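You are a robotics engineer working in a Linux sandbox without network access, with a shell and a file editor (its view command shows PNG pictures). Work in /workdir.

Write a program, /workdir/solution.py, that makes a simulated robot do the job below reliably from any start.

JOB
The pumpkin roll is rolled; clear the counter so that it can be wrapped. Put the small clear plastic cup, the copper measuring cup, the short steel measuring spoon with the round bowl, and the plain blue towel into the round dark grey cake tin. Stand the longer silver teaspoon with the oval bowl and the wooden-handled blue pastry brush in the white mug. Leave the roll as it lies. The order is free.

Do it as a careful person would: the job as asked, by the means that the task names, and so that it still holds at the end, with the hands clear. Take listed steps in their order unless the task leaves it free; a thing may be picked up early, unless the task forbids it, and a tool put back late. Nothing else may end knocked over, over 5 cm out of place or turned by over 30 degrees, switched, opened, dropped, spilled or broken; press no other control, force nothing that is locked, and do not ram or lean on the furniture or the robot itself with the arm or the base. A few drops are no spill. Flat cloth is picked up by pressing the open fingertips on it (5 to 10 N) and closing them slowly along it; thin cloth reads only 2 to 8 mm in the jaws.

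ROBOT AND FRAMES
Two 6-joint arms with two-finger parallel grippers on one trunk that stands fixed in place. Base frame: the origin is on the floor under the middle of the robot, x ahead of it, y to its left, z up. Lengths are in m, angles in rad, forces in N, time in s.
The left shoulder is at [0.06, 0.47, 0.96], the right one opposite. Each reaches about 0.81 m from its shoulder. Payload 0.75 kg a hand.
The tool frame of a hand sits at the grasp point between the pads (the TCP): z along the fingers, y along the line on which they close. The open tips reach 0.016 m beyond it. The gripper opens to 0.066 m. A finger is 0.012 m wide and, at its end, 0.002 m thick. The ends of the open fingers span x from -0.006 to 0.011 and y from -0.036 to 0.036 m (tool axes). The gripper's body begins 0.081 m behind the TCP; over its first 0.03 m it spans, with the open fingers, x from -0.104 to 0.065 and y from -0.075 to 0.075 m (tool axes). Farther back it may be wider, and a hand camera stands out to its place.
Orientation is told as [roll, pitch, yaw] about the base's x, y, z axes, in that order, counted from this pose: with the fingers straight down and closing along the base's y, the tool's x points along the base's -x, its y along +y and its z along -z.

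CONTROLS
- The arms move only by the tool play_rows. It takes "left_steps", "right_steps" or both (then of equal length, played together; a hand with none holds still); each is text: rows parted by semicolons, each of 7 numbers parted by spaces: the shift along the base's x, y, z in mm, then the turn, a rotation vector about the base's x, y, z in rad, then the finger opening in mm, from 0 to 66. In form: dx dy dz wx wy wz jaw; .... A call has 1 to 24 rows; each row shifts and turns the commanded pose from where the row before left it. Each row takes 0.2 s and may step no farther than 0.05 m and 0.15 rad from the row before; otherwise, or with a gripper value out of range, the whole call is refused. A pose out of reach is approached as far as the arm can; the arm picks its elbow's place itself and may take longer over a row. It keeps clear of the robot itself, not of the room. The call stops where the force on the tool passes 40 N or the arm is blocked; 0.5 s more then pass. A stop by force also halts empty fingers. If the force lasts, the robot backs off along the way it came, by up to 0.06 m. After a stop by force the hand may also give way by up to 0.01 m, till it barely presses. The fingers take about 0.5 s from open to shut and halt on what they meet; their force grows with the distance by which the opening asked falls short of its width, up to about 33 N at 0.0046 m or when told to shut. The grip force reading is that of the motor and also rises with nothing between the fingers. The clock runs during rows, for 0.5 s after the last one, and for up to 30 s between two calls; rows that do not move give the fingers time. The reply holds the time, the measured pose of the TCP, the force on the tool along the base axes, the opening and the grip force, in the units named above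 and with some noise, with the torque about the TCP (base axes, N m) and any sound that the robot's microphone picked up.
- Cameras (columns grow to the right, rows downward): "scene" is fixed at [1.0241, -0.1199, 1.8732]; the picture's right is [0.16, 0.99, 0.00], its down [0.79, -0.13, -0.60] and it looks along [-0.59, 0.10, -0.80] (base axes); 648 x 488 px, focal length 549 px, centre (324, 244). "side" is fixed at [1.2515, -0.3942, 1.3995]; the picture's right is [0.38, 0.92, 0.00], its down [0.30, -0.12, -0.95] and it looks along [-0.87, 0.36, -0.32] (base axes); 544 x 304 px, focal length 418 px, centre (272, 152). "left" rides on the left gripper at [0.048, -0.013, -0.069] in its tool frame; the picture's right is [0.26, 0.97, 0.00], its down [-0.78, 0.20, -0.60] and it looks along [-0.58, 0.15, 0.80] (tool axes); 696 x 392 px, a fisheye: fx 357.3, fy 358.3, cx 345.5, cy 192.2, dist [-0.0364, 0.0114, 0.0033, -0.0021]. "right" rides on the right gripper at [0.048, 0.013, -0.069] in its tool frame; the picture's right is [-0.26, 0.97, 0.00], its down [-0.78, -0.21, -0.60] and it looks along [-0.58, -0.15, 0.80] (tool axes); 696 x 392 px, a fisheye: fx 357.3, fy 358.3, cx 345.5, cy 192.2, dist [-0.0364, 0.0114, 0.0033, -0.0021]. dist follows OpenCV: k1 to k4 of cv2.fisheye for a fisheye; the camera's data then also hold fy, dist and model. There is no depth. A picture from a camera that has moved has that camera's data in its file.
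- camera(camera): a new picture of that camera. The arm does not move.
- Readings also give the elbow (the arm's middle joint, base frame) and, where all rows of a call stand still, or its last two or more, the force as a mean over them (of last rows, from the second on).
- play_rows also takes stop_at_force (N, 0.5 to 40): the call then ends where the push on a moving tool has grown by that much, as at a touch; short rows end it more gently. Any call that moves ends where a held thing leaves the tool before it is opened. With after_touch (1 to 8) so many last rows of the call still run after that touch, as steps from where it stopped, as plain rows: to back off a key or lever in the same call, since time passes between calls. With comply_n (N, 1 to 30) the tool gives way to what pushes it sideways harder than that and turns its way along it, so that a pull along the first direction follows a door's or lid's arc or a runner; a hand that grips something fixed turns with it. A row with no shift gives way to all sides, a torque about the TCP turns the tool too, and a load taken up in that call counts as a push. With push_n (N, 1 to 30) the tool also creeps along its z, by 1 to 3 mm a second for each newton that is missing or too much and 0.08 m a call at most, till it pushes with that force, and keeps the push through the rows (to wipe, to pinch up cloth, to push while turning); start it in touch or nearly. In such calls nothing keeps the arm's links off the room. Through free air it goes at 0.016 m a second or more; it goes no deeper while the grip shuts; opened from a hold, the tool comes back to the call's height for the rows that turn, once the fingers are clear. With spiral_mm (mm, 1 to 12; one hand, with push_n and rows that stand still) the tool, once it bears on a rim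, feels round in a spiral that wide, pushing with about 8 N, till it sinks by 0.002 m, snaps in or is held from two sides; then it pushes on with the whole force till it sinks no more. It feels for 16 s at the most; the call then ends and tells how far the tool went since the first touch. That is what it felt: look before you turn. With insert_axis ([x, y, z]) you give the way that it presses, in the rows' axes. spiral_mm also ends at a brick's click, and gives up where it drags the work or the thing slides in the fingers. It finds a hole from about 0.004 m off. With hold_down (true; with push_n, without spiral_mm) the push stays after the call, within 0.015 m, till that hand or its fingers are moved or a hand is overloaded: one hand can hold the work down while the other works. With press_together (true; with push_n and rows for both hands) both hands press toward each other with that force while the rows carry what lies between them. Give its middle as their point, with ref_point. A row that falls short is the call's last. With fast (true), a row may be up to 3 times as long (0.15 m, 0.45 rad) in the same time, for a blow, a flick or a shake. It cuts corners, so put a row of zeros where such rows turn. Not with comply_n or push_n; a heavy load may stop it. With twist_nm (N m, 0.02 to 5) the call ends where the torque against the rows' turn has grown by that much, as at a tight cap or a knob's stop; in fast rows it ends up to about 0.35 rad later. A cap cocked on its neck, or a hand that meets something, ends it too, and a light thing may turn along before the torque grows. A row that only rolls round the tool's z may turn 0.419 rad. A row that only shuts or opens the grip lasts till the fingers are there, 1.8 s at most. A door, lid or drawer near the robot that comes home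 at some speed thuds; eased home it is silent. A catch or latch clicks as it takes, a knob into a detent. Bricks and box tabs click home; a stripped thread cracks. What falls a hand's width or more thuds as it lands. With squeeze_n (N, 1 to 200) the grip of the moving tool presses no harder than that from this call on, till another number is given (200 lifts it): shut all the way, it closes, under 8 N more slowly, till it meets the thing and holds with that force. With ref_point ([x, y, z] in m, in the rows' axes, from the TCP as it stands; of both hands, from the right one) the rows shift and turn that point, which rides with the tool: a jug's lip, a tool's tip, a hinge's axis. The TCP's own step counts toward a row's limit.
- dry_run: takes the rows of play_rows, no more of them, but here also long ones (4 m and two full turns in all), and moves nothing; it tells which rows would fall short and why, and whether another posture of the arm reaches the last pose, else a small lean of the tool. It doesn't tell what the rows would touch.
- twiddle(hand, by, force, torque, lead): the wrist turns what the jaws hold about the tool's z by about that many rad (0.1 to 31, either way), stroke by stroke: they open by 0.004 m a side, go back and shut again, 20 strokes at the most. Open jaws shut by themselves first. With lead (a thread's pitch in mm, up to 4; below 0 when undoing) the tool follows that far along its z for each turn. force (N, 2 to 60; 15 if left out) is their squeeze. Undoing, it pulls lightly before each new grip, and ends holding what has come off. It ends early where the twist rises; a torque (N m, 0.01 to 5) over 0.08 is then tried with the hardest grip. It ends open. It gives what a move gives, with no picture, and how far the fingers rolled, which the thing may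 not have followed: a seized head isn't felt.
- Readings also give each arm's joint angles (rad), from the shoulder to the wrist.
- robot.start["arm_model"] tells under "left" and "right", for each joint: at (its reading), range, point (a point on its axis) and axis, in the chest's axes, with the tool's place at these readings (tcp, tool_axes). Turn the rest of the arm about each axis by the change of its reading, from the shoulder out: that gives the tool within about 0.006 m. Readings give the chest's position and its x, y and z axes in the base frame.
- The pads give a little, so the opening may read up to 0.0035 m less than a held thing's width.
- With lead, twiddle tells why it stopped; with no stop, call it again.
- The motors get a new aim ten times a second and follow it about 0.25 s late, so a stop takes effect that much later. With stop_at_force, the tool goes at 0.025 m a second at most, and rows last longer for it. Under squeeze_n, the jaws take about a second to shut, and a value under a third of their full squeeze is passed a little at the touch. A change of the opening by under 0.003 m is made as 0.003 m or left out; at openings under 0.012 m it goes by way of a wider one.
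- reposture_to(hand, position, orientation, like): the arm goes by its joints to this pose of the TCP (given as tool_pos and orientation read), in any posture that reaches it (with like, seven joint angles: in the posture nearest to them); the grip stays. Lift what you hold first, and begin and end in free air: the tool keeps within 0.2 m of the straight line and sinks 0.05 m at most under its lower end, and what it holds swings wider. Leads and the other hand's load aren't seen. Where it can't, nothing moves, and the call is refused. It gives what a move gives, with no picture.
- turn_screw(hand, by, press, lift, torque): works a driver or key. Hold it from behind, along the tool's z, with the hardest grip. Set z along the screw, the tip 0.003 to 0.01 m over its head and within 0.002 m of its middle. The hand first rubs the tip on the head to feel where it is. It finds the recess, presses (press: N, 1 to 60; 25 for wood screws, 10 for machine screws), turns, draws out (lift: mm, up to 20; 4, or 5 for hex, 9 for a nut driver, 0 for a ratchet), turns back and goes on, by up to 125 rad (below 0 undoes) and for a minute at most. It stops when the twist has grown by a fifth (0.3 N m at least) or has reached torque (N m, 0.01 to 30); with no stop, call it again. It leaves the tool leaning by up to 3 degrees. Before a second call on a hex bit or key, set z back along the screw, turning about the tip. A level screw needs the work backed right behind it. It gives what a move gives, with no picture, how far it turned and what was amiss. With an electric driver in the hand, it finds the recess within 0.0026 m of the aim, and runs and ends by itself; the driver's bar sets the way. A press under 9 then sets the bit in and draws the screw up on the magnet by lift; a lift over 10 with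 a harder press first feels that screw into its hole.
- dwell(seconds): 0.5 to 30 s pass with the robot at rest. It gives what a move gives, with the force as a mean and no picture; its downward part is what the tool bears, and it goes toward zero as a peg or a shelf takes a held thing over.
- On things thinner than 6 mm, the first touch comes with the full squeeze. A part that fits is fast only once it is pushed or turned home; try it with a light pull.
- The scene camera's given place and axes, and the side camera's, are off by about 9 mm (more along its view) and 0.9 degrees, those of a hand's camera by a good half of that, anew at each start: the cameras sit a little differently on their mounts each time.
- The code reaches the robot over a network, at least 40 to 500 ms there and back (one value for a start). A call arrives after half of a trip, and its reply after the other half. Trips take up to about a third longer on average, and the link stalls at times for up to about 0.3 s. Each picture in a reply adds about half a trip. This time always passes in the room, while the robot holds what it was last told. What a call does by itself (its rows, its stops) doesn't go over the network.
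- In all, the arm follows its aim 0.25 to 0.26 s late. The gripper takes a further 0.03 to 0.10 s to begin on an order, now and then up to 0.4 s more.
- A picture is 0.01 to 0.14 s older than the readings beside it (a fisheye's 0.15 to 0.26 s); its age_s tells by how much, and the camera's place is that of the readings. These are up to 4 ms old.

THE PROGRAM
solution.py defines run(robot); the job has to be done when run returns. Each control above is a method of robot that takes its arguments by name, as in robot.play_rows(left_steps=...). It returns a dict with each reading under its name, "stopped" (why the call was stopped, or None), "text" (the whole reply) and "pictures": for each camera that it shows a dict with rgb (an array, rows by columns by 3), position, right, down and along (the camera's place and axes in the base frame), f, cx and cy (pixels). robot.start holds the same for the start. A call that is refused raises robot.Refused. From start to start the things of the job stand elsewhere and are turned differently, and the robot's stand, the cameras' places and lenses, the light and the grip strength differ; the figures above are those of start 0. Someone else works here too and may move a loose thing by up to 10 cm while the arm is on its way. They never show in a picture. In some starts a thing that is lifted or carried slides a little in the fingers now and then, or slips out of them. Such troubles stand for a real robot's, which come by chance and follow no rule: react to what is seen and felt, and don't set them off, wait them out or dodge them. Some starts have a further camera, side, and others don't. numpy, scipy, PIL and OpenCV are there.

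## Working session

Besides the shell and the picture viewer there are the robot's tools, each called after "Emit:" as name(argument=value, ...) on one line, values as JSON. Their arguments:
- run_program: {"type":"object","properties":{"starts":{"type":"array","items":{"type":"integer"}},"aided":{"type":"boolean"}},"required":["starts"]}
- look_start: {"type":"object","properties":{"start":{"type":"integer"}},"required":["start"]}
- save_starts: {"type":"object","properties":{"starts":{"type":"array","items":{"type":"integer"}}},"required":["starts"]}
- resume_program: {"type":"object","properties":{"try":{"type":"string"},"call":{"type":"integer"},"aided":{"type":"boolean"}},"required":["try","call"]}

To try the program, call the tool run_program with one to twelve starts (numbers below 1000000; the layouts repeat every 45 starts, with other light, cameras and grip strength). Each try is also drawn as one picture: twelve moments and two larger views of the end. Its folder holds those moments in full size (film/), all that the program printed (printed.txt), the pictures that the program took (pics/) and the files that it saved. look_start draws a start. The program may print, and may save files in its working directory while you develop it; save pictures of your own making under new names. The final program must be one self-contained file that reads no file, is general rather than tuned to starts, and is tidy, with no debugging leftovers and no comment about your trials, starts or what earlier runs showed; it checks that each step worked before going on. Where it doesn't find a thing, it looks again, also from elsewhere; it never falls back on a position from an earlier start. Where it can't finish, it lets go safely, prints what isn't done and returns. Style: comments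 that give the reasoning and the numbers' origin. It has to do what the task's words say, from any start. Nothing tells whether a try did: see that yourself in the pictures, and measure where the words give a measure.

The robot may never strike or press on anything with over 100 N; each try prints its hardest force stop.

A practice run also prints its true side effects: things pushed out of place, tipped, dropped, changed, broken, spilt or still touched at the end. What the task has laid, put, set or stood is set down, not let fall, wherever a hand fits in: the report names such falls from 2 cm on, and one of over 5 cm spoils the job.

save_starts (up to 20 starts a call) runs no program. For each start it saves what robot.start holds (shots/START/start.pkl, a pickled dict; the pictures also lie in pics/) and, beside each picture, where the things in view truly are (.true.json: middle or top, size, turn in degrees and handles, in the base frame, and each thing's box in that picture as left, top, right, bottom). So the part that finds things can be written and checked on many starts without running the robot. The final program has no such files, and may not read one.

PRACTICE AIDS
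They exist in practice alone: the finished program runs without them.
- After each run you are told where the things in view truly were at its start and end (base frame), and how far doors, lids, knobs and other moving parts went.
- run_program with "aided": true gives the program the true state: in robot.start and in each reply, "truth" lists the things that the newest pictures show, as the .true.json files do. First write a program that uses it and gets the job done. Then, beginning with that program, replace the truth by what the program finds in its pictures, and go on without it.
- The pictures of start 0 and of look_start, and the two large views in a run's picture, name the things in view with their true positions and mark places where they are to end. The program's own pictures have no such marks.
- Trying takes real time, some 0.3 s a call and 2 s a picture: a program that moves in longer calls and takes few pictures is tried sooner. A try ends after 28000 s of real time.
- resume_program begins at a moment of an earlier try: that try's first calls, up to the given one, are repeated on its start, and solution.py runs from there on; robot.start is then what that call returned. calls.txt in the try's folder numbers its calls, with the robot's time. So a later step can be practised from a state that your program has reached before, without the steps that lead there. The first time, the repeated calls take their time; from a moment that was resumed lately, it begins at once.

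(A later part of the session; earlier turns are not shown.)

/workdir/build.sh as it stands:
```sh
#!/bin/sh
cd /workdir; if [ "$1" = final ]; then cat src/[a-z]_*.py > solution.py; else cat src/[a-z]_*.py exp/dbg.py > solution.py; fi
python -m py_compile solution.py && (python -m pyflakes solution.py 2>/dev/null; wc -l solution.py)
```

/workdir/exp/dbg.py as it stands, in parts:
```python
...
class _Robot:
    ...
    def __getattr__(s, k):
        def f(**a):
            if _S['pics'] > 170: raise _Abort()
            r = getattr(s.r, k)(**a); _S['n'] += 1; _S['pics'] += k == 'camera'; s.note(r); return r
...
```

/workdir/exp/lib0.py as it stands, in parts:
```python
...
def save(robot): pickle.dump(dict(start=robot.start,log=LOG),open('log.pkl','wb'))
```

View /tmp/m.png

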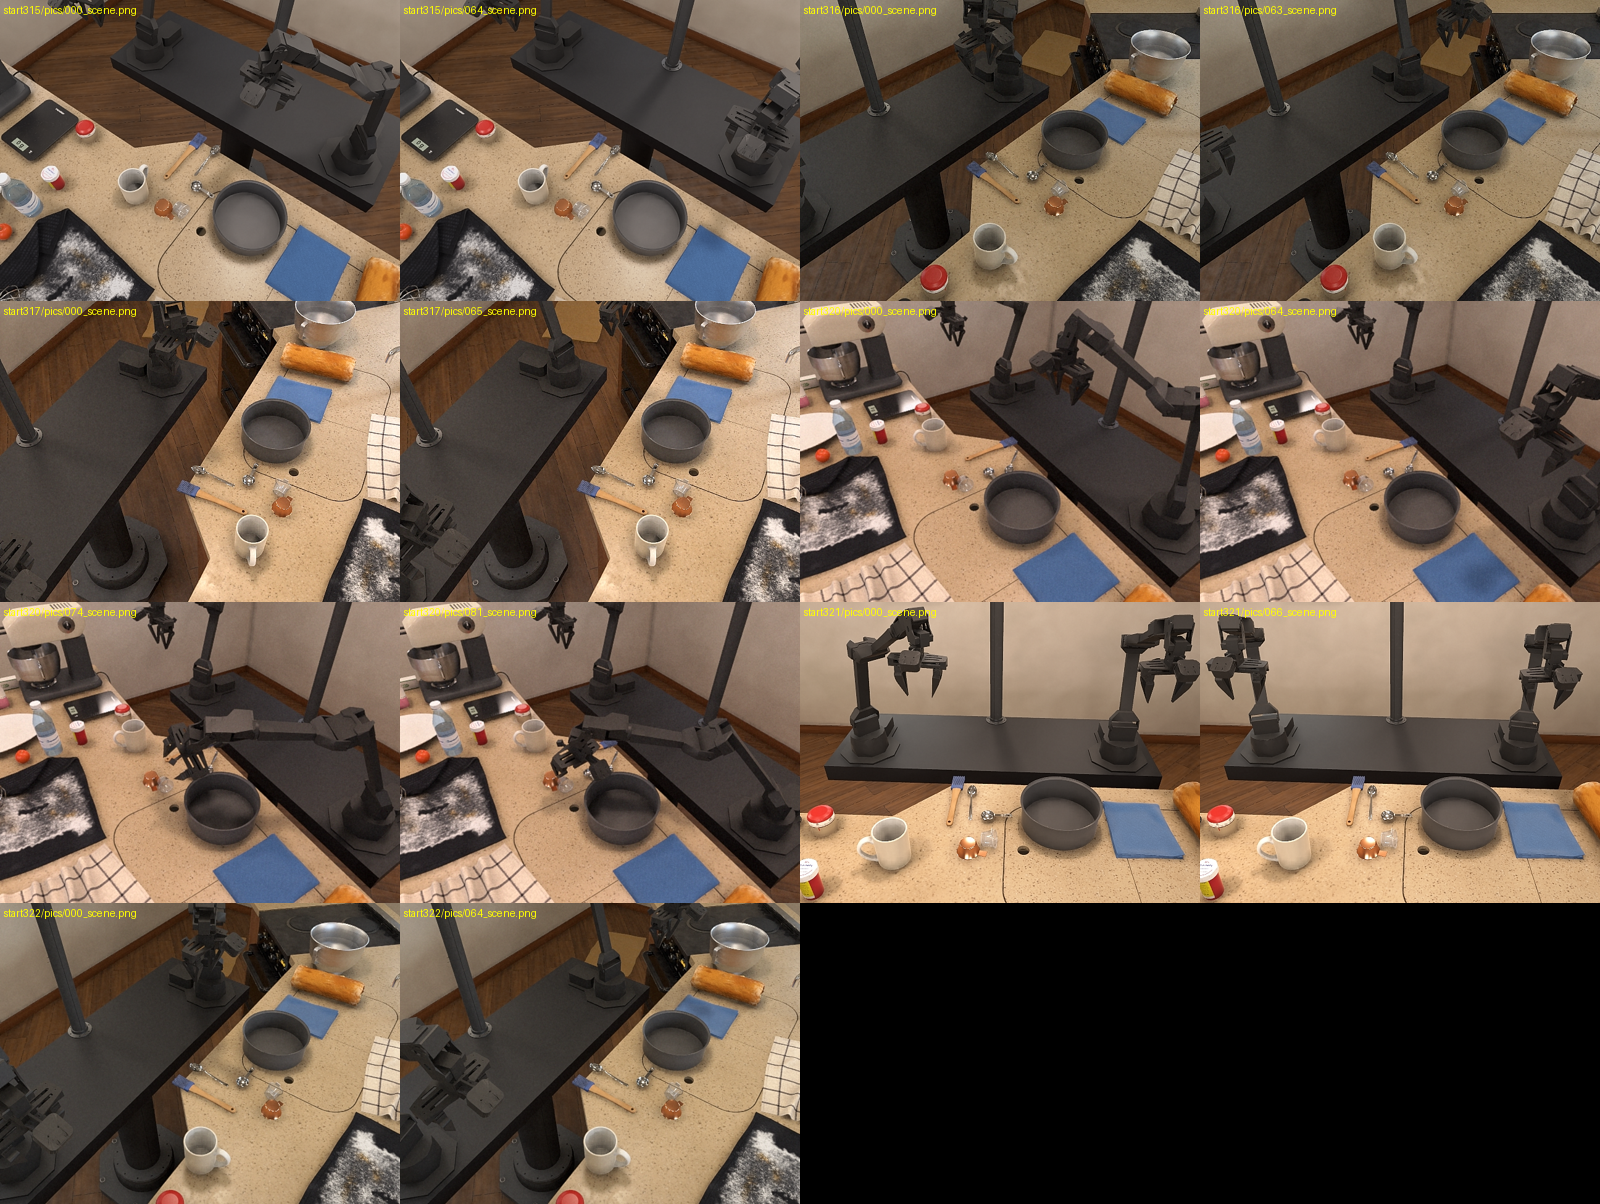

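```bash
cd /workdir && python - <<'E'
import glob,re
from PIL import Image, ImageDraw
ev=[(315,36),(316,20),(317,46),(320,20),(320,78),(321,46),(322,33)]
out=Image.new('RGB',(1600,4*301))
for i,(s,p) in enumerate(ev):
    al=[f for f in sorted(glob.glob('runs/054_start%d/pics/*.png'%s)) if '/000_' not in f]
    a=[f for f in al[:p] if 'scene' in f][-1]; b=[f for f in al[p:] if 'scene' in f][0]
    for j,f in enumerate((a,b)):
        im=Image.open(f).resize((400,301)); ImageDraw.Draw(im).text((4,4),f[9:],fill='yellow')
        out.paste(im,(400*((2*i+j)%4),301*((2*i+j)//4)))
out.save('/tmp/m.png')
E
```

```text
(no output)
```

View /tmp/m.png

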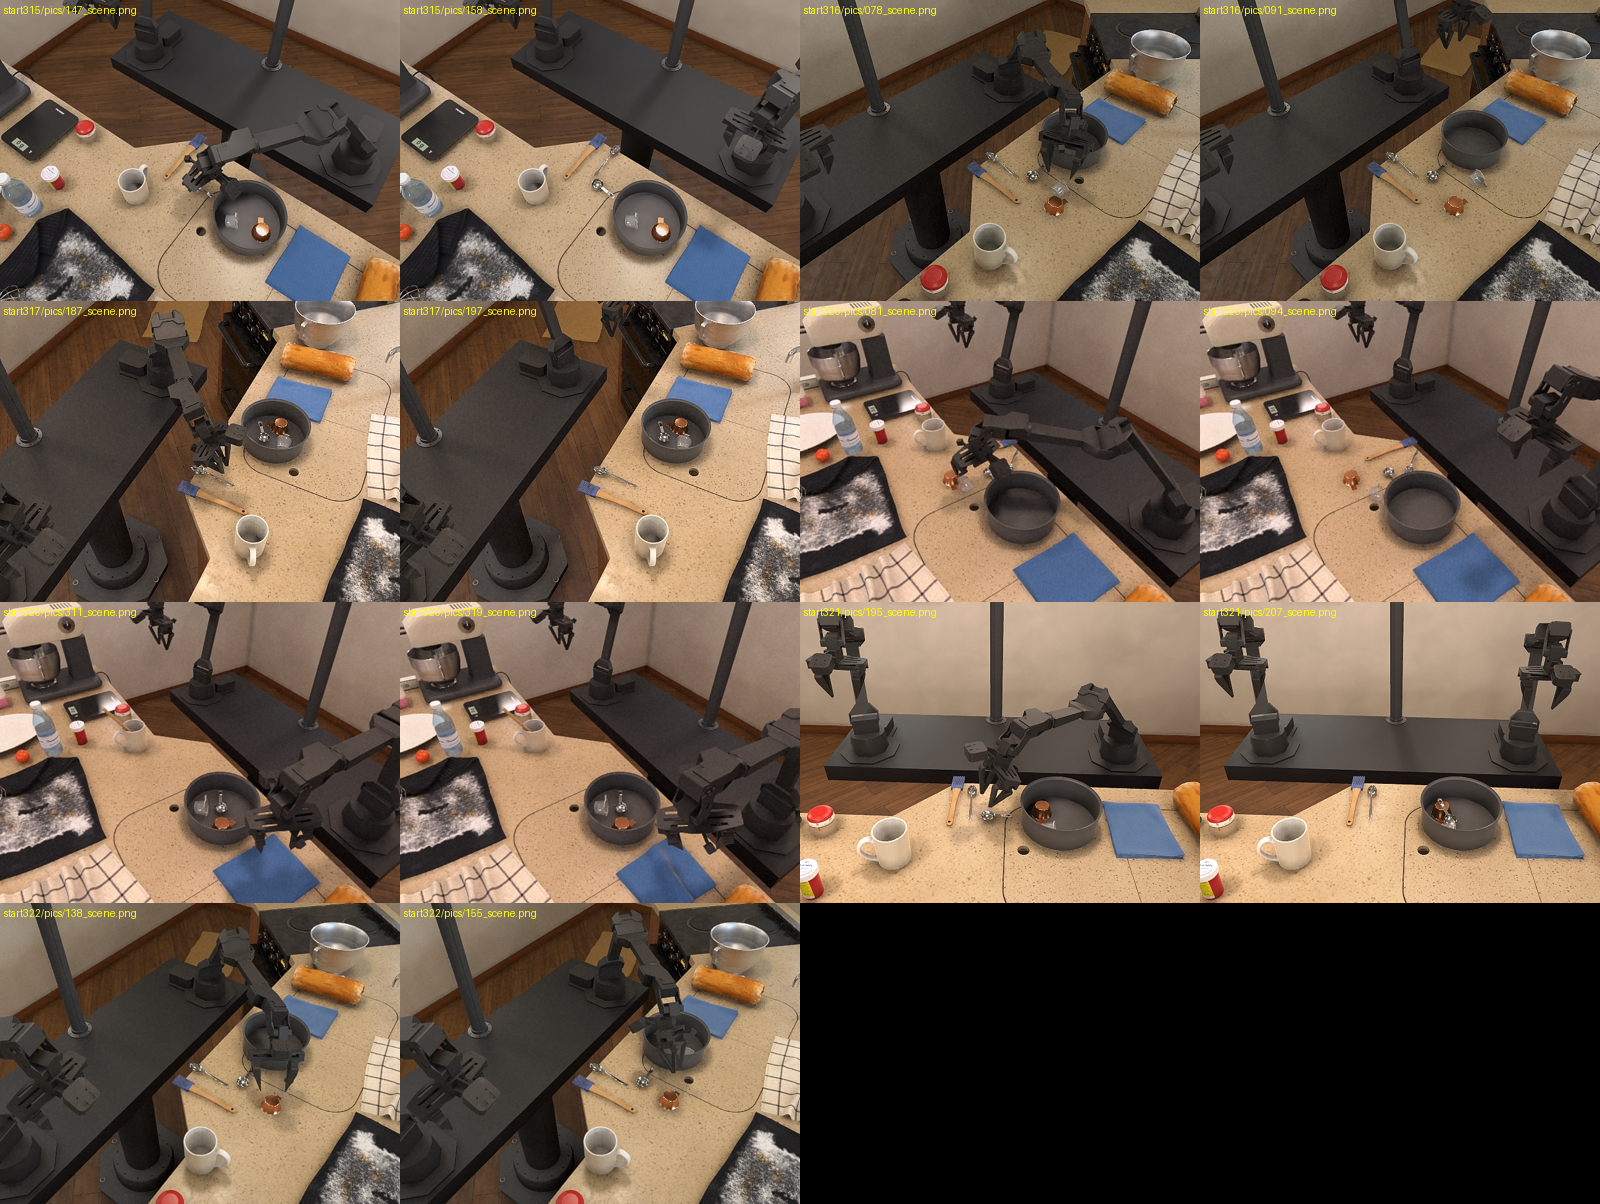

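```bash
cd /workdir && sed -i "s/_S\['pics'\] > 170/_S['pics'] > 260/" exp/dbg.py && ./build.sh
```

```text
2410 solution.py
```

Emit:
run_program(starts=[325,326,327,328,329,330,331,332,333,334], aided=true)

```text
start 325: the program ran to its end; ended at 755 s after 357 calls; force stops 0; side effects: none; picture: runs/055_start325/film.png
truly, at the start (base frame, m): small clear cup middle [0.645, 0.117, 0.936], turned 132.0 degrees; cake tin middle [0.555, 0.3, 0.947], turned 90.0 degrees; copper measuring cup middle [0.668, 0.079, 0.925], turned 78.0 degrees; steel measuring spoon middle [0.55, 0.134, 0.917], turned 90.0 degrees; plain tea towel middle [0.569, 0.51, 0.912], its own corners [[0.671, 0.429, 0.91], [0.672, 0.435, 0.912], [0.664, 0.433, 0.914], [0.662, 0.431, 0.916]], 26% lying open; teaspoon middle [0.456, 0.112, 0.917], turned -81.0 degrees; mug middle [0.646, -0.129, 0.957], turned -153.0 degrees; pastry brush middle [0.48, 0.01, 0.916], turned 180.0 degrees; dial middle [0.61, -0.31, 0.958], turned to 0.0 degrees (shut 0.0, open 355.0); kitchen timer middle [0.61, -0.31, 0.927], turned 100.0 degrees; stand mixer speed dial middle [0.675, -0.667, 1.198], turned to 0.0 degrees (shut 0.0, open 120.0)
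truly, at the end (base frame, m): small clear cup middle [0.605, 0.278, 0.939], turned 34.0 degrees; cake tin middle [0.555, 0.3, 0.947], turned 90.0 degrees; copper measuring cup middle [0.531, 0.252, 0.929], turned 1.0 degrees; steel measuring spoon middle [0.553, 0.336, 0.917], turned -131.0 degrees; plain tea towel middle [0.566, 0.288, 0.94], its own corners [[0.56, 0.23, 0.919], [0.633, 0.262, 0.914], [0.637, 0.251, 0.921], [0.629, 0.244, 0.924]], 14% lying open; teaspoon middle [0.642, -0.142, 0.985], turned 45.0 degrees; mug middle [0.646, -0.129, 0.957], turned -153.0 degrees; pastry brush middle [0.63, -0.128, 1.009], turned 18.0 degrees; dial middle [0.61, -0.31, 0.958], turned to 0.0 degrees (shut 0.0, open 355.0); kitchen timer middle [0.61, -0.31, 0.927], turned 100.0 degrees; pumpkin roll middle [0.58, 0.681, 0.945]
truly, parts that move: dial turns from 0 (shut) to 355 (open) degrees: 0 at the start, 0 to 0 on the way, 0 at the end; stand mixer speed dial turns from 0 (shut) to 120 (open) degrees: 0 at the start, 0 to 0 on the way, 0 at the end; kitchen scale tare button slides from 0 (shut) to 2 (open) mm: -0 at the start, -0 to -0 on the way, -0 at the end; stand mixer head turns from 0 (shut) to 50 (open) degrees: -0 at the start, -0 to -0 on the way, -0 at the end; tap lever turns from 0 (shut) to 55 (open) degrees: 0 at the start, 0 to 0 on the way, 0 at the end
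the fingers did not get to the teaspoon
The counter is cleared.

start 326: the program ran to its end; ended at 1630 s after 786 calls; force stops 0; side effects: none; picture: runs/055_start326/film.png
truly, at the start (base frame, m): small clear cup middle [0.595, 0.167, 0.936], turned 132.0 degrees; cake tin middle [0.505, 0.35, 0.947], turned 90.0 degrees; copper measuring cup middle [0.618, 0.129, 0.925], turned 78.0 degrees; steel measuring spoon middle [0.5, 0.184, 0.917], turned 90.0 degrees; plain tea towel middle [0.519, 0.56, 0.912], its own corners [[0.621, 0.479, 0.91], [0.622, 0.485, 0.912], [0.614, 0.483, 0.914], [0.612, 0.481, 0.916]], 26% lying open; teaspoon middle [0.395, 0.168, 0.917], turned -144.0 degrees; mug middle [0.6, -0.135, 0.957], turned -131.0 degrees; pastry brush middle [0.461, 0.055, 0.916], turned 16.0 degrees; stand mixer speed dial middle [0.625, -0.617, 1.198], turned to 0.0 degrees (shut 0.0, open 120.0); dial middle [0.56, -0.26, 0.958], turned to 0.0 degrees (shut 0.0, open 355.0); kitchen timer middle [0.56, -0.26, 0.927], turned 100.0 degrees; kitchen scale middle [0.64, -0.41, 0.919], turned 90.0 degrees
truly, at the end (base frame, m): small clear cup middle [0.573, 0.33, 0.935], turned -161.0 degrees; cake tin middle [0.505, 0.35, 0.947], turned 90.0 degrees; copper measuring cup middle [0.511, 0.399, 0.929], turned -160.0 degrees; steel measuring spoon middle [0.484, 0.346, 0.917], turned 7.0 degrees; plain tea towel middle [0.514, 0.349, 0.939], its own corners [[0.465, 0.406, 0.915], [0.465, 0.4, 0.916], [0.466, 0.4, 0.918], [0.467, 0.407, 0.918]], 15% lying open; teaspoon middle [0.595, -0.129, 0.976], turned 70.0 degrees; mug middle [0.601, -0.134, 0.957], turned -131.0 degrees; pastry brush middle [0.581, -0.123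, 1.007], turned 4.0 degrees; dial middle [0.56, -0.26, 0.958], turned to 0.0 degrees (shut 0.0, open 355.0); kitchen timer middle [0.56, -0.26, 0.927], turned 100.0 degrees; stand mixer speed dial middle [0.625, -0.617, 1.198], turned to 0.0 degrees (shut 0.0, open 120.0); left sink cover middle [0.62, 0.357, 0.903], turned 90.0 degrees; kitchen scale middle [0.64, -0.41, 0.919], turned 90.0 degrees; pumpkin roll middle [0.53, 0.731, 0.945]
truly, parts that move: stand mixer speed dial turns from 0 (shut) to 120 (open) degrees: 0 at the start, 0 to 0 on the way, 0 at the end; dial turns from 0 (shut) to 355 (open) degrees: 0 at the start, 0 to 0 on the way, 0 at the end; kitchen scale tare button slides from 0 (shut) to 2 (open) mm: -0 at the start, -0 to -0 on the way, -0 at the end
something is in the way of the pastry brush
something is in the way of the pastry brush
something is in the way of the pastry brush
something is in the way of the pastry brush
something is in the way of the pastry brush
something is in the way of the pastry brush
something is in the way of the pastry brush
something is in the way of the pastry brush
something is in the way of the pastry brush
something is in the way of the pastry brush
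something is in the way of the pastry brush
something is in the way of the pastry brush
something is in the way of the pastry brush
something is in the way of the pastry brush
something is in the way of the pastry brush
The counter is cleared.

start 327: the program ran to its end; ended at 791 s after 369 calls; force stops 0; side effects: none; picture: runs/055_start327/film.png
truly, at the start (base frame, m): small clear cup middle [0.595, 0.117, 0.936], turned 132.0 degrees; cake tin middle [0.505, 0.3, 0.947], turned 90.0 degrees; copper measuring cup middle [0.618, 0.079, 0.925], turned 78.0 degrees; steel measuring spoon middle [0.5, 0.134, 0.917], turned 90.0 degrees; plain tea towel middle [0.519, 0.51, 0.912], its own corners [[0.621, 0.429, 0.91], [0.622, 0.435, 0.912], [0.614, 0.433, 0.914], [0.612, 0.431, 0.916]], 26% lying open; teaspoon middle [0.4, 0.08, 0.917], turned -180.0 degrees; mug middle [0.644, -0.109, 0.957], turned -98.0 degrees; pastry brush middle [0.461, 0.02, 0.916], turned 173.0 degrees; dial middle [0.56, -0.31, 0.958], turned to 0.0 degrees (shut 0.0, open 355.0); stand mixer speed dial middle [0.625, -0.667, 1.198], turned to 0.0 degrees (shut 0.0, open 120.0); kitchen timer middle [0.56, -0.31, 0.927], turned 100.0 degrees; kitchen scale middle [0.64, -0.46, 0.919], turned 90.0 degrees
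truly, at the end (base frame, m): small clear cup middle [0.524, 0.253, 0.94], turned 46.0 degrees; cake tin middle [0.505, 0.3, 0.947], turned 90.0 degrees; copper measuring cup middle [0.527, 0.343, 0.929], turned -179.0 degrees; steel measuring spoon middle [0.486, 0.287, 0.917], turned 23.0 degrees; plain tea towel middle [0.517, 0.301, 0.942], its own corners [[0.501, 0.354, 0.926], [0.497, 0.349, 0.919], [0.484, 0.341, 0.915], [0.44, 0.317, 0.915]], 15% lying open; teaspoon middle [0.62, -0.104, 0.985], turned 32.0 degrees; mug middle [0.644, -0.109, 0.957], turned -98.0 degrees; pastry brush middle [0.616, -0.095, 1.015], turned 11.0 degrees; dial middle [0.56, -0.31, 0.958], turned to 0.0 degrees (shut 0.0, open 355.0); kitchen timer middle [0.56, -0.31, 0.927], turned 100.0 degrees; pumpkin roll middle [0.53, 0.681, 0.945]; stand mixer speed dial middle [0.625, -0.667, 1.198], turned to 0.0 degrees (shut 0.0, open 120.0); kitchen scale middle [0.64, -0.46, 0.919], turned 90.0 degrees; left sink cover middle [0.62, 0.307, 0.903], turned 90.0 degrees
truly, parts that move: dial turns from 0 (shut) to 355 (open) degrees: 0 at the start, 0 to 0 on the way, 0 at the end; stand mixer speed dial turns from 0 (shut) to 120 (open) degrees: 0 at the start, 0 to 0 on the way, 0 at the end; kitchen scale tare button slides from 0 (shut) to 2 (open) mm: -0 at the start, -0 to -0 on the way, -0 at the end
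the right arm stopped: stopped in row 6 (right hand): the held thing left the tool; the commanded pose is now the measured one
the right arm stopped: stopped in row 6 (right hand): the held thing left the tool; the commanded pose is now the measured one
The counter is cleared.

start 328: the program ran to its end; ended at 735 s after 347 calls; force stops 0; side effects: none; picture: runs/055_start328/film.png
truly, at the start (base frame, m): small clear cup middle [0.595, 0.067, 0.936], turned 132.0 degrees; cake tin middle [0.505, 0.25, 0.947], turned 90.0 degrees; copper measuring cup middle [0.618, 0.029, 0.925], turned 78.0 degrees; steel measuring spoon middle [0.5, 0.084, 0.917], turned 90.0 degrees; plain tea towel middle [0.519, 0.46, 0.912], its own corners [[0.621, 0.379, 0.91], [0.622, 0.385, 0.912], [0.614, 0.383, 0.914], [0.612, 0.381, 0.916]], 26% lying open; teaspoon middle [0.4, 0.03, 0.917], turned -180.0 degrees; mug middle [0.665, -0.164, 0.957], turned -17.0 degrees; pastry brush middle [0.43, -0.04, 0.916], turned 180.0 degrees; dial middle [0.56, -0.36, 0.958], turned to 0.0 degrees (shut 0.0, open 355.0); pumpkin roll middle [0.53, 0.631, 0.945]; kitchen timer middle [0.56, -0.36, 0.927], turned 100.0 degrees; stand mixer speed dial middle [0.625, -0.717, 1.198], turned to 0.0 degrees (shut 0.0, open 120.0); kitchen scale middle [0.64, -0.51, 0.919], turned 90.0 degrees; right sink cover middle [0.62, 0.553, 0.903], turned 90.0 degrees; steel handled bowl middle [0.478, 0.8, 0.984], turned -110.0 degrees
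truly, at the end (base frame, m): small clear cup middle [0.558, 0.203, 0.938], turned 149.0 degrees; cake tin middle [0.505, 0.25, 0.947], turned 90.0 degrees; copper measuring cup middle [0.516, 0.3, 0.929], turned -161.0 degrees; steel measuring spoon middle [0.495, 0.222, 0.917], turned 53.0 degrees; plain tea towel middle [0.504, 0.241, 0.94], its own corners [[0.44, 0.228, 0.915], [0.448, 0.227, 0.917], [0.449, 0.23, 0.92], [0.436, 0.239, 0.921]], 11% lying open; teaspoon middle [0.676, -0.154, 0.985], turned -179.0 degrees; mug middle [0.665, -0.164, 0.957], turned -17.0 degrees; pastry brush middle [0.622, -0.182, 1.016], turned 44.0 degrees; dial middle [0.56, -0.36, 0.958], turned to 0.0 degrees (shut 0.0, open 355.0); kitchen timer middle [0.56, -0.36, 0.927], turned 100.0 degrees; pumpkin roll middle [0.53, 0.631, 0.945]; right sink cover middle [0.62, 0.553, 0.903], turned 90.0 degrees; left sink cover middle [0.62, 0.257, 0.903], turned 90.0 degrees; kitchen scale middle [0.64, -0.51, 0.919], turned 90.0 degrees
truly, parts that move: dial turns from 0 (shut) to 355 (open) degrees: 0 at the start, 0 to 0 on the way, 0 at the end; stand mixer speed dial turns from 0 (shut) to 120 (open) degrees: 0 at the start, 0 to 0 on the way, 0 at the end; kitchen scale tare button slides from 0 (shut) to 2 (open) mm: -0 at the start, -0 to -0 on the way, -0 at the end; tap lever turns from 0 (shut) to 55 (open) degrees: 0 at the start, 0 to 0 on the way, 0 at the end
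the right arm stopped: stopped in row 5 (right hand): the held thing left the tool; the commanded pose is now the measured one
The counter is cleared.

start 329: the program ran to its end; ended at 673 s after 316 calls; force stops 0; side effects: none; picture: runs/055_start329/film.png
truly, at the start (base frame, m): small clear cup middle [0.595, 0.167, 0.936], turned 132.0 degrees; cake tin middle [0.505, 0.35, 0.947], turned 90.0 degrees; copper measuring cup middle [0.618, 0.129, 0.925], turned 78.0 degrees; steel measuring spoon middle [0.5, 0.184, 0.917], turned 90.0 degrees; plain tea towel middle [0.519, 0.56, 0.912], its own corners [[0.621, 0.479, 0.91], [0.622, 0.485, 0.912], [0.614, 0.483, 0.914], [0.612, 0.481, 0.916]], 26% lying open; teaspoon middle [0.408, 0.161, 0.917], turned -111.0 degrees; mug middle [0.536, -0.038, 0.957], turned 164.0 degrees; pastry brush middle [0.43, 0.06, 0.916], turned 180.0 degrees; stand mixer speed dial middle [0.625, -0.617, 1.198], turned to 0.0 degrees (shut 0.0, open 120.0); dial middle [0.56, -0.26, 0.958], turned to 0.0 degrees (shut 0.0, open 355.0); kitchen timer middle [0.56, -0.26, 0.927], turned 100.0 degrees; kitchen scale middle [0.64, -0.41, 0.919], turned 90.0 degrees
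truly, at the end (base frame, m): small clear cup middle [0.575, 0.334, 0.932], turned -160.0 degrees; cake tin middle [0.505, 0.35, 0.947], turned 90.0 degrees; copper measuring cup middle [0.509, 0.399, 0.929], turned -126.0 degrees; steel measuring spoon middle [0.465, 0.325, 0.917], turned -47.0 degrees; plain tea towel middle [0.515, 0.353, 0.943], its own corners [[0.55, 0.291, 0.915], [0.552, 0.296, 0.917], [0.546, 0.295, 0.918], [0.593, 0.315, 0.927]], 13% lying open; teaspoon middle [0.567, -0.066, 0.984], turned 124.0 degrees; mug middle [0.536, -0.038, 0.957], turned 164.0 degrees; pastry brush middle [0.562, -0.073, 1.01], turned 112.0 degrees; dial middle [0.56, -0.26, 0.958], turned to 0.0 degrees (shut 0.0, open 355.0); kitchen timer middle [0.56, -0.26, 0.927], turned 100.0 degrees; stand mixer speed dial middle [0.625, -0.617, 1.198], turned to 0.0 degrees (shut 0.0, open 120.0); left sink cover middle [0.62, 0.357, 0.903], turned 90.0 degrees; kitchen scale middle [0.64, -0.41, 0.919], turned 90.0 degrees; pumpkin roll middle [0.53, 0.731, 0.945]
truly, parts that move: stand mixer speed dial turns from 0 (shut) to 120 (open) degrees: 0 at the start, 0 to 0 on the way, 0 at the end; dial turns from 0 (shut) to 355 (open) degrees: 0 at the start, 0 to 0 on the way, 0 at the end; kitchen scale tare button slides from 0 (shut) to 2 (open) mm: -0 at the start, -0 to -0 on the way, -0 at the end
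no longer in its place: copper cup
the left arm stopped: stopped in row 4 (left hand): the held thing left the tool; the commanded pose is now the measured one
The counter is cleared.

start 330: the program ran to its end; ended at 612 s after 297 calls; force stops 0; side effects: none; picture: runs/055_start330/film.png
truly, at the start (base frame, m): small clear cup middle [0.545, -0.033, 0.936], turned 132.0 degrees; cake tin middle [0.455, 0.15, 0.947], turned 90.0 degrees; copper measuring cup middle [0.568, -0.071, 0.925], turned 78.0 degrees; steel measuring spoon middle [0.45, -0.016, 0.917], turned 90.0 degrees; plain tea towel middle [0.469, 0.36, 0.912], its own corners [[0.571, 0.279, 0.91], [0.572, 0.285, 0.912], [0.564, 0.283, 0.914], [0.562, 0.281, 0.916]], 26% lying open; teaspoon middle [0.35, -0.07, 0.917], turned -180.0 degrees; mug middle [0.566, -0.212, 0.957], turned -152.0 degrees; pastry brush middle [0.38, -0.14, 0.916], turned 180.0 degrees; pumpkin roll middle [0.48, 0.531, 0.945]; steel handled bowl middle [0.428, 0.7, 0.984], turned -110.0 degrees; right sink cover middle [0.57, 0.453, 0.903], turned 90.0 degrees
truly, at the end (base frame, m): small clear cup middle [0.515, 0.107, 0.936], turned 177.0 degrees; cake tin middle [0.455, 0.15, 0.947], turned 90.0 degrees; copper measuring cup middle [0.43, 0.109, 0.929], turned -4.0 degrees; steel measuring spoon middle [0.461, 0.186, 0.917], turned -140.0 degrees; plain tea towel middle [0.465, 0.156, 0.935], its own corners [[0.417, 0.197, 0.915], [0.415, 0.19, 0.915], [0.397, 0.18, 0.915], [0.373, 0.166, 0.915]], 11% lying open; teaspoon middle [0.608, -0.201, 0.983], turned -178.0 degrees; mug middle [0.566, -0.212, 0.957], turned -152.0 degrees; pastry brush middle [0.613, -0.207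, 1.014], turned -179.0 degrees; pumpkin roll middle [0.48, 0.531, 0.945]; dial middle [0.51, -0.46, 0.958], turned to 0.0 degrees (shut 0.0, open 355.0); kitchen timer middle [0.51, -0.46, 0.927], turned 100.0 degrees; steel handled bowl middle [0.428, 0.7, 0.984], turned -110.0 degrees; right sink cover middle [0.57, 0.453, 0.903], turned 90.0 degrees; kitchen scale middle [0.59, -0.61, 0.919], turned 90.0 degrees; pill vial cap middle [0.7, -0.4, 0.984], turned 90.0 degrees
truly, parts that move: dial turns from 0 (shut) to 355 (open) degrees: 0 at the start, 0 to 0 on the way, 0 at the end; kitchen scale tare button slides from 0 (shut) to 2 (open) mm: -0 at the start, -0 to -0 on the way, -0 at the end; tap lever turns from 0 (shut) to 55 (open) degrees: 0 at the start, 0 to 0 on the way, 0 at the end
the left arm stopped: stopped in row 14 (left hand): the held thing left the tool; the commanded pose is now the measured one
the left arm stopped: stopped in row 14 (left hand): the held thing left the tool; the commanded pose is now the measured one
The counter is cleared.

start 331: the program ran to its end; ended at 643 s after 309 calls; force stops 0; side effects: none; picture: runs/055_start331/film.png
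truly, at the start (base frame, m): small clear cup middle [0.595, 0.067, 0.936], turned 132.0 degrees; cake tin middle [0.505, 0.25, 0.947], turned 90.0 degrees; copper measuring cup middle [0.618, 0.029, 0.925], turned 78.0 degrees; steel measuring spoon middle [0.5, 0.084, 0.917], turned 90.0 degrees; plain tea towel middle [0.519, 0.46, 0.912], its own corners [[0.621, 0.379, 0.91], [0.622, 0.385, 0.912], [0.614, 0.383, 0.914], [0.612, 0.381, 0.916]], 26% lying open; teaspoon middle [0.4, 0.03, 0.917], turned -180.0 degrees; mug middle [0.548, -0.151, 0.957], turned -94.0 degrees; pastry brush middle [0.43, -0.04, 0.916], turned 180.0 degrees; left sink cover middle [0.62, 0.257, 0.903], turned 90.0 degrees; dial middle [0.56, -0.36, 0.958], turned to 0.0 degrees (shut 0.0, open 355.0)
truly, at the end (base frame, m): small clear cup middle [0.492, 0.184, 0.931], turned 36.0 degrees; cake tin middle [0.505, 0.25, 0.947], turned 90.0 degrees; copper measuring cup middle [0.522, 0.292, 0.929], turned -165.0 degrees; steel measuring spoon middle [0.476, 0.251, 0.917], turned 122.0 degrees; plain tea towel middle [0.506, 0.235, 0.937], its own corners [[0.58, 0.191, 0.914], [0.583, 0.197, 0.916], [0.579, 0.194, 0.917], [0.581, 0.193, 0.918]], 11% lying open; teaspoon middle [0.569, -0.119, 0.982], turned -148.0 degrees; mug middle [0.548, -0.151, 0.957], turned -94.0 degrees; pastry brush middle [0.568, -0.109, 1.008], turned -134.0 degrees; dial middle [0.56, -0.36, 0.958], turned to 0.0 degrees (shut 0.0, open 355.0); kitchen timer middle [0.56, -0.36, 0.927], turned 100.0 degrees; pumpkin roll middle [0.53, 0.631, 0.945]; right sink cover middle [0.62, 0.553, 0.903], turned 90.0 degrees; kitchen scale middle [0.64, -0.51, 0.919], turned 90.0 degrees; left sink cover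 middle [0.62, 0.257, 0.903], turned 90.0 degrees
truly, parts that move: dial turns from 0 (shut) to 355 (open) degrees: 0 at the start, 0 to 0 on the way, 0 at the end; kitchen scale tare button slides from 0 (shut) to 2 (open) mm: -0 at the start, -0 to -0 on the way, -0 at the end; tap lever turns from 0 (shut) to 55 (open) degrees: 0 at the start, 0 to 0 on the way, 0 at the end
The counter is cleared.

start 332: the program ran to its end; ended at 738 s after 336 calls; force stops 0; side effects: none; picture: runs/055_start332/film.png
truly, at the start (base frame, m): small clear cup middle [0.545, 0.067, 0.936], turned 132.0 degrees; cake tin middle [0.455, 0.25, 0.947], turned 90.0 degrees; copper measuring cup middle [0.568, 0.029, 0.925], turned 78.0 degrees; steel measuring spoon middle [0.45, 0.084, 0.917], turned 90.0 degrees; plain tea towel middle [0.469, 0.46, 0.912], its own corners [[0.571, 0.379, 0.91], [0.572, 0.385, 0.912], [0.564, 0.383, 0.914], [0.562, 0.381, 0.916]], 26% lying open; teaspoon middle [0.352, 0.056, 0.917], turned -54.0 degrees; mug middle [0.567, -0.179, 0.957], turned -141.0 degrees; pastry brush middle [0.397, -0.053, 0.916], turned 175.0 degrees; dial middle [0.51, -0.36, 0.958], turned to 0.0 degrees (shut 0.0, open 355.0); pumpkin roll middle [0.48, 0.631, 0.945]; kitchen timer middle [0.51, -0.36, 0.927], turned 100.0 degrees; stand mixer speed dial middle [0.575, -0.717, 1.198], turned to 0.0 degrees (shut 0.0, open 120.0); kitchen scale middle [0.59, -0.51, 0.919], turned 90.0 degrees; right sink cover middle [0.57, 0.553, 0.903], turned 90.0 degrees; steel handled bowl middle [0.428, 0.8, 0.984], turned -110.0 degrees; left sink cover middle [0.57, 0.257, 0.903], turned 90.0 degrees
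truly, at the end (base frame, m): small clear cup middle [0.432, 0.185, 0.931], turned 29.0 degrees; cake tin middle [0.455, 0.25, 0.947], turned 90.0 degrees; copper measuring cup middle [0.5, 0.251, 0.929], turned 133.0 degrees; steel measuring spoon middle [0.44, 0.274, 0.918], turned -113.0 degrees; plain tea towel middle [0.453, 0.249, 0.94], its own corners [[0.427, 0.234, 0.915], [0.427, 0.242, 0.915], [0.43, 0.257, 0.918], [0.422, 0.271, 0.923]], 12% lying open; teaspoon middle [0.601, -0.155, 0.982], turned -146.0 degrees; mug middle [0.567, -0.179, 0.957], turned -142.0 degrees; pastry brush middle [0.6, -0.144, 1.009], turned -133.0 degrees; dial middle [0.51, -0.36, 0.958], turned to 0.0 degrees (shut 0.0, open 355.0); kitchen timer middle [0.51, -0.36, 0.927], turned 100.0 degrees; pumpkin roll middle [0.48, 0.631, 0.945]; right sink cover middle [0.57, 0.553, 0.903], turned 90.0 degrees; kitchen scale middle [0.59, -0.51, 0.919], turned 90.0 degrees; left sink cover middle [0.57, 0.257, 0.903], turned 90.0 degrees
truly, parts that move: dial turns from 0 (shut) to 355 (open) degrees: 0 at the start, 0 to 0 on the way, 0 at the end; stand mixer speed dial turns from 0 (shut) to 120 (open) degrees: 0 at the start, 0 to 0 on the way, 0 at the end; kitchen scale tare button slides from 0 (shut) to 2 (open) mm: -0 at the start, -0 to -0 on the way, -0 at the end; tap lever turns from 0 (shut) to 55 (open) degrees: 0 at the start, 0 to 0 on the way, 0 at the end
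The counter is cleared.

start 333: the program ran to its end; ended at 679 s after 338 calls; force stops 0; side effects: none; picture: runs/055_start333/film.png
truly, at the start (base frame, m): small clear cup middle [0.545, 0.068, 0.936], turned 132.0 degrees; cake tin middle [0.455, 0.25, 0.947], turned 90.0 degrees; copper measuring cup middle [0.568, 0.029, 0.925], turned 78.0 degrees; steel measuring spoon middle [0.45, 0.084, 0.917], turned 90.0 degrees; plain tea towel middle [0.469, 0.46, 0.912], its own corners [[0.571, 0.379, 0.91], [0.572, 0.385, 0.912], [0.564, 0.384, 0.914], [0.562, 0.381, 0.916]], 26% lying open; teaspoon middle [0.35, 0.03, 0.917], turned -180.0 degrees; mug middle [0.551, -0.243, 0.957], turned 71.0 degrees; pastry brush middle [0.38, -0.04, 0.916], turned -180.0 degrees; dial middle [0.51, -0.36, 0.958], turned to 0.0 degrees (shut 0.0, open 355.0); kitchen timer middle [0.51, -0.36, 0.927], turned 100.0 degrees; left sink cover middle [0.569, 0.257, 0.903], turned 90.0 degrees
truly, at the end (base frame, m): small clear cup middle [0.515, 0.209, 0.937], turned 169.0 degrees; cake tin middle [0.455, 0.25, 0.947], turned 90.0 degrees; copper measuring cup middle [0.469, 0.291, 0.929], turned -163.0 degrees; steel measuring spoon middle [0.438, 0.217, 0.919], turned -115.0 degrees; plain tea towel middle [0.456, 0.252, 0.94], its own corners [[0.518, 0.29, 0.914], [0.512, 0.287, 0.915], [0.511, 0.288, 0.915], [0.51, 0.293, 0.921]], 13% lying open; teaspoon middle [0.569, -0.242, 0.986], turned -146.0 degrees; mug middle [0.551, -0.243, 0.957], turned 71.0 degrees; pastry brush middle [0.575, -0.255, 1.007], turned -171.0 degrees; dial middle [0.51, -0.36, 0.958], turned to 0.0 degrees (shut 0.0, open 355.0); kitchen timer middle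 [0.51, -0.36, 0.927], turned 100.0 degrees; pumpkin roll middle [0.48, 0.632, 0.945]; right sink cover middle [0.569, 0.553, 0.903], turned 90.0 degrees; kitchen scale middle [0.59, -0.51, 0.919], turned 90.0 degrees; left sink cover middle [0.569, 0.257, 0.903], turned 90.0 degrees; stand mixer speed dial middle [0.575, -0.717, 1.198], turned to 0.0 degrees (shut 0.0, open 120.0)
truly, parts that move: dial turns from 0 (shut) to 355 (open) degrees: 0 at the start, 0 to 0 on the way, 0 at the end; stand mixer speed dial turns from 0 (shut) to 120 (open) degrees: 0 at the start, 0 to 0 on the way, 0 at the end; kitchen scale tare button slides from 0 (shut) to 2 (open) mm: -0 at the start, -0 to -0 on the way, -0 at the end; tap lever turns from 0 (shut) to 55 (open) degrees: 0 at the start, 0 to 0 on the way, 0 at the end; oven dial turns from 0 (shut) to 240 (open) degrees: -0 at the start, -0 to -0 on the way, -0 at the end
the fingers did not get to the pastry brush
The counter is cleared.

start 334: the program ran to its end; ended at 871 s after 441 calls; force stops 0; side effects: none; picture: runs/055_start334/film.png
truly, at the start (base frame, m): small clear cup middle [0.545, -0.033, 0.936], turned 132.0 degrees; cake tin middle [0.455, 0.15, 0.947], turned 90.0 degrees; copper measuring cup middle [0.568, -0.071, 0.925], turned 78.0 degrees; steel measuring spoon middle [0.45, -0.016, 0.917], turned 90.0 degrees; plain tea towel middle [0.469, 0.36, 0.912], its own corners [[0.571, 0.279, 0.91], [0.572, 0.285, 0.912], [0.564, 0.283, 0.914], [0.562, 0.281, 0.916]], 26% lying open; teaspoon middle [0.34, -0.039, 0.917], turned -134.0 degrees; mug middle [0.538, -0.265, 0.957], turned -65.0 degrees; pastry brush middle [0.513, -0.149, 0.916], turned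 179.0 degrees; pumpkin roll middle [0.48, 0.531, 0.945]; steel handled bowl middle [0.428, 0.7, 0.984], turned -110.0 degrees; right sink cover middle [0.57, 0.453, 0.903], turned 90.0 degrees; dial middle [0.51, -0.46, 0.958], turned to 0.0 degrees (shut 0.0, open 355.0); kitchen timer middle [0.51, -0.46, 0.927], turned 100.0 degrees
truly, at the end (base frame, m): small clear cup middle [0.52, 0.125, 0.937], turned 174.0 degrees; cake tin middle [0.454, 0.152, 0.947], turned 90.0 degrees; copper measuring cup middle [0.436, 0.101, 0.929], turned -27.0 degrees; steel measuring spoon middle [0.458, 0.19, 0.917], turned -137.0 degrees; plain tea towel middle [0.457, 0.153, 0.94], its own corners [[0.515, 0.154, 0.915], [0.509, 0.163, 0.916], [0.502, 0.178, 0.915], [0.485, 0.206, 0.915]], 10% lying open; teaspoon middle [0.517, -0.236, 0.979], turned -29.0 degrees; mug middle [0.538, -0.266, 0.957], turned -68.0 degrees; pastry brush middle [0.517, -0.26, 1.02], turned 49.0 degrees; dial middle [0.51, -0.46, 0.958], turned to 0.0 degrees (shut 0.0, open 355.0); pumpkin roll middle [0.48, 0.531, 0.945]; kitchen timer middle [0.51, -0.46, 0.927], turned 100.0 degrees; steel handled bowl middle [0.428, 0.7, 0.984], turned -110.0 degrees; right sink cover middle [0.57, 0.453, 0.903], turned 90.0 degrees; kitchen scale middle [0.59, -0.61, 0.919], turned 90.0 degrees; pill vial cap middle [0.7, -0.4, 0.984], turned 90.0 degrees
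truly, parts that move: dial turns from 0 (shut) to 355 (open) degrees: 0 at the start, 0 to 0 on the way, 0 at the end; kitchen scale tare button slides from 0 (shut) to 2 (open) mm: -0 at the start, -0 to -0 on the way, -0 at the end
the fingers did not get to the clear cup
no longer in its place: copper cup
the copper cup slides in the fingers
the left arm stopped: stopped in row 6 (left hand): the held thing left the tool; the commanded pose is now the measured one
the copper cup slides in the fingers
the right arm stopped: stopped in row 4 (right hand): the held thing left the tool; the commanded pose is now the measured one
The counter is cleared.
```

```bash
cd /workdir && md5sum solution.py final_v3.py && ./build.sh final && md5sum solution.py && ls runs | tail -3
```

```text
94c5ef4d4e8ad65e87d723a33259a8e9  solution.py
232bfb5e67f0e688cbbc87a2d2d2025a  final_v3.py
2323 solution.py
232bfb5e67f0e688cbbc87a2d2d2025a  solution.py
055_start332
055_start333
055_start334
```

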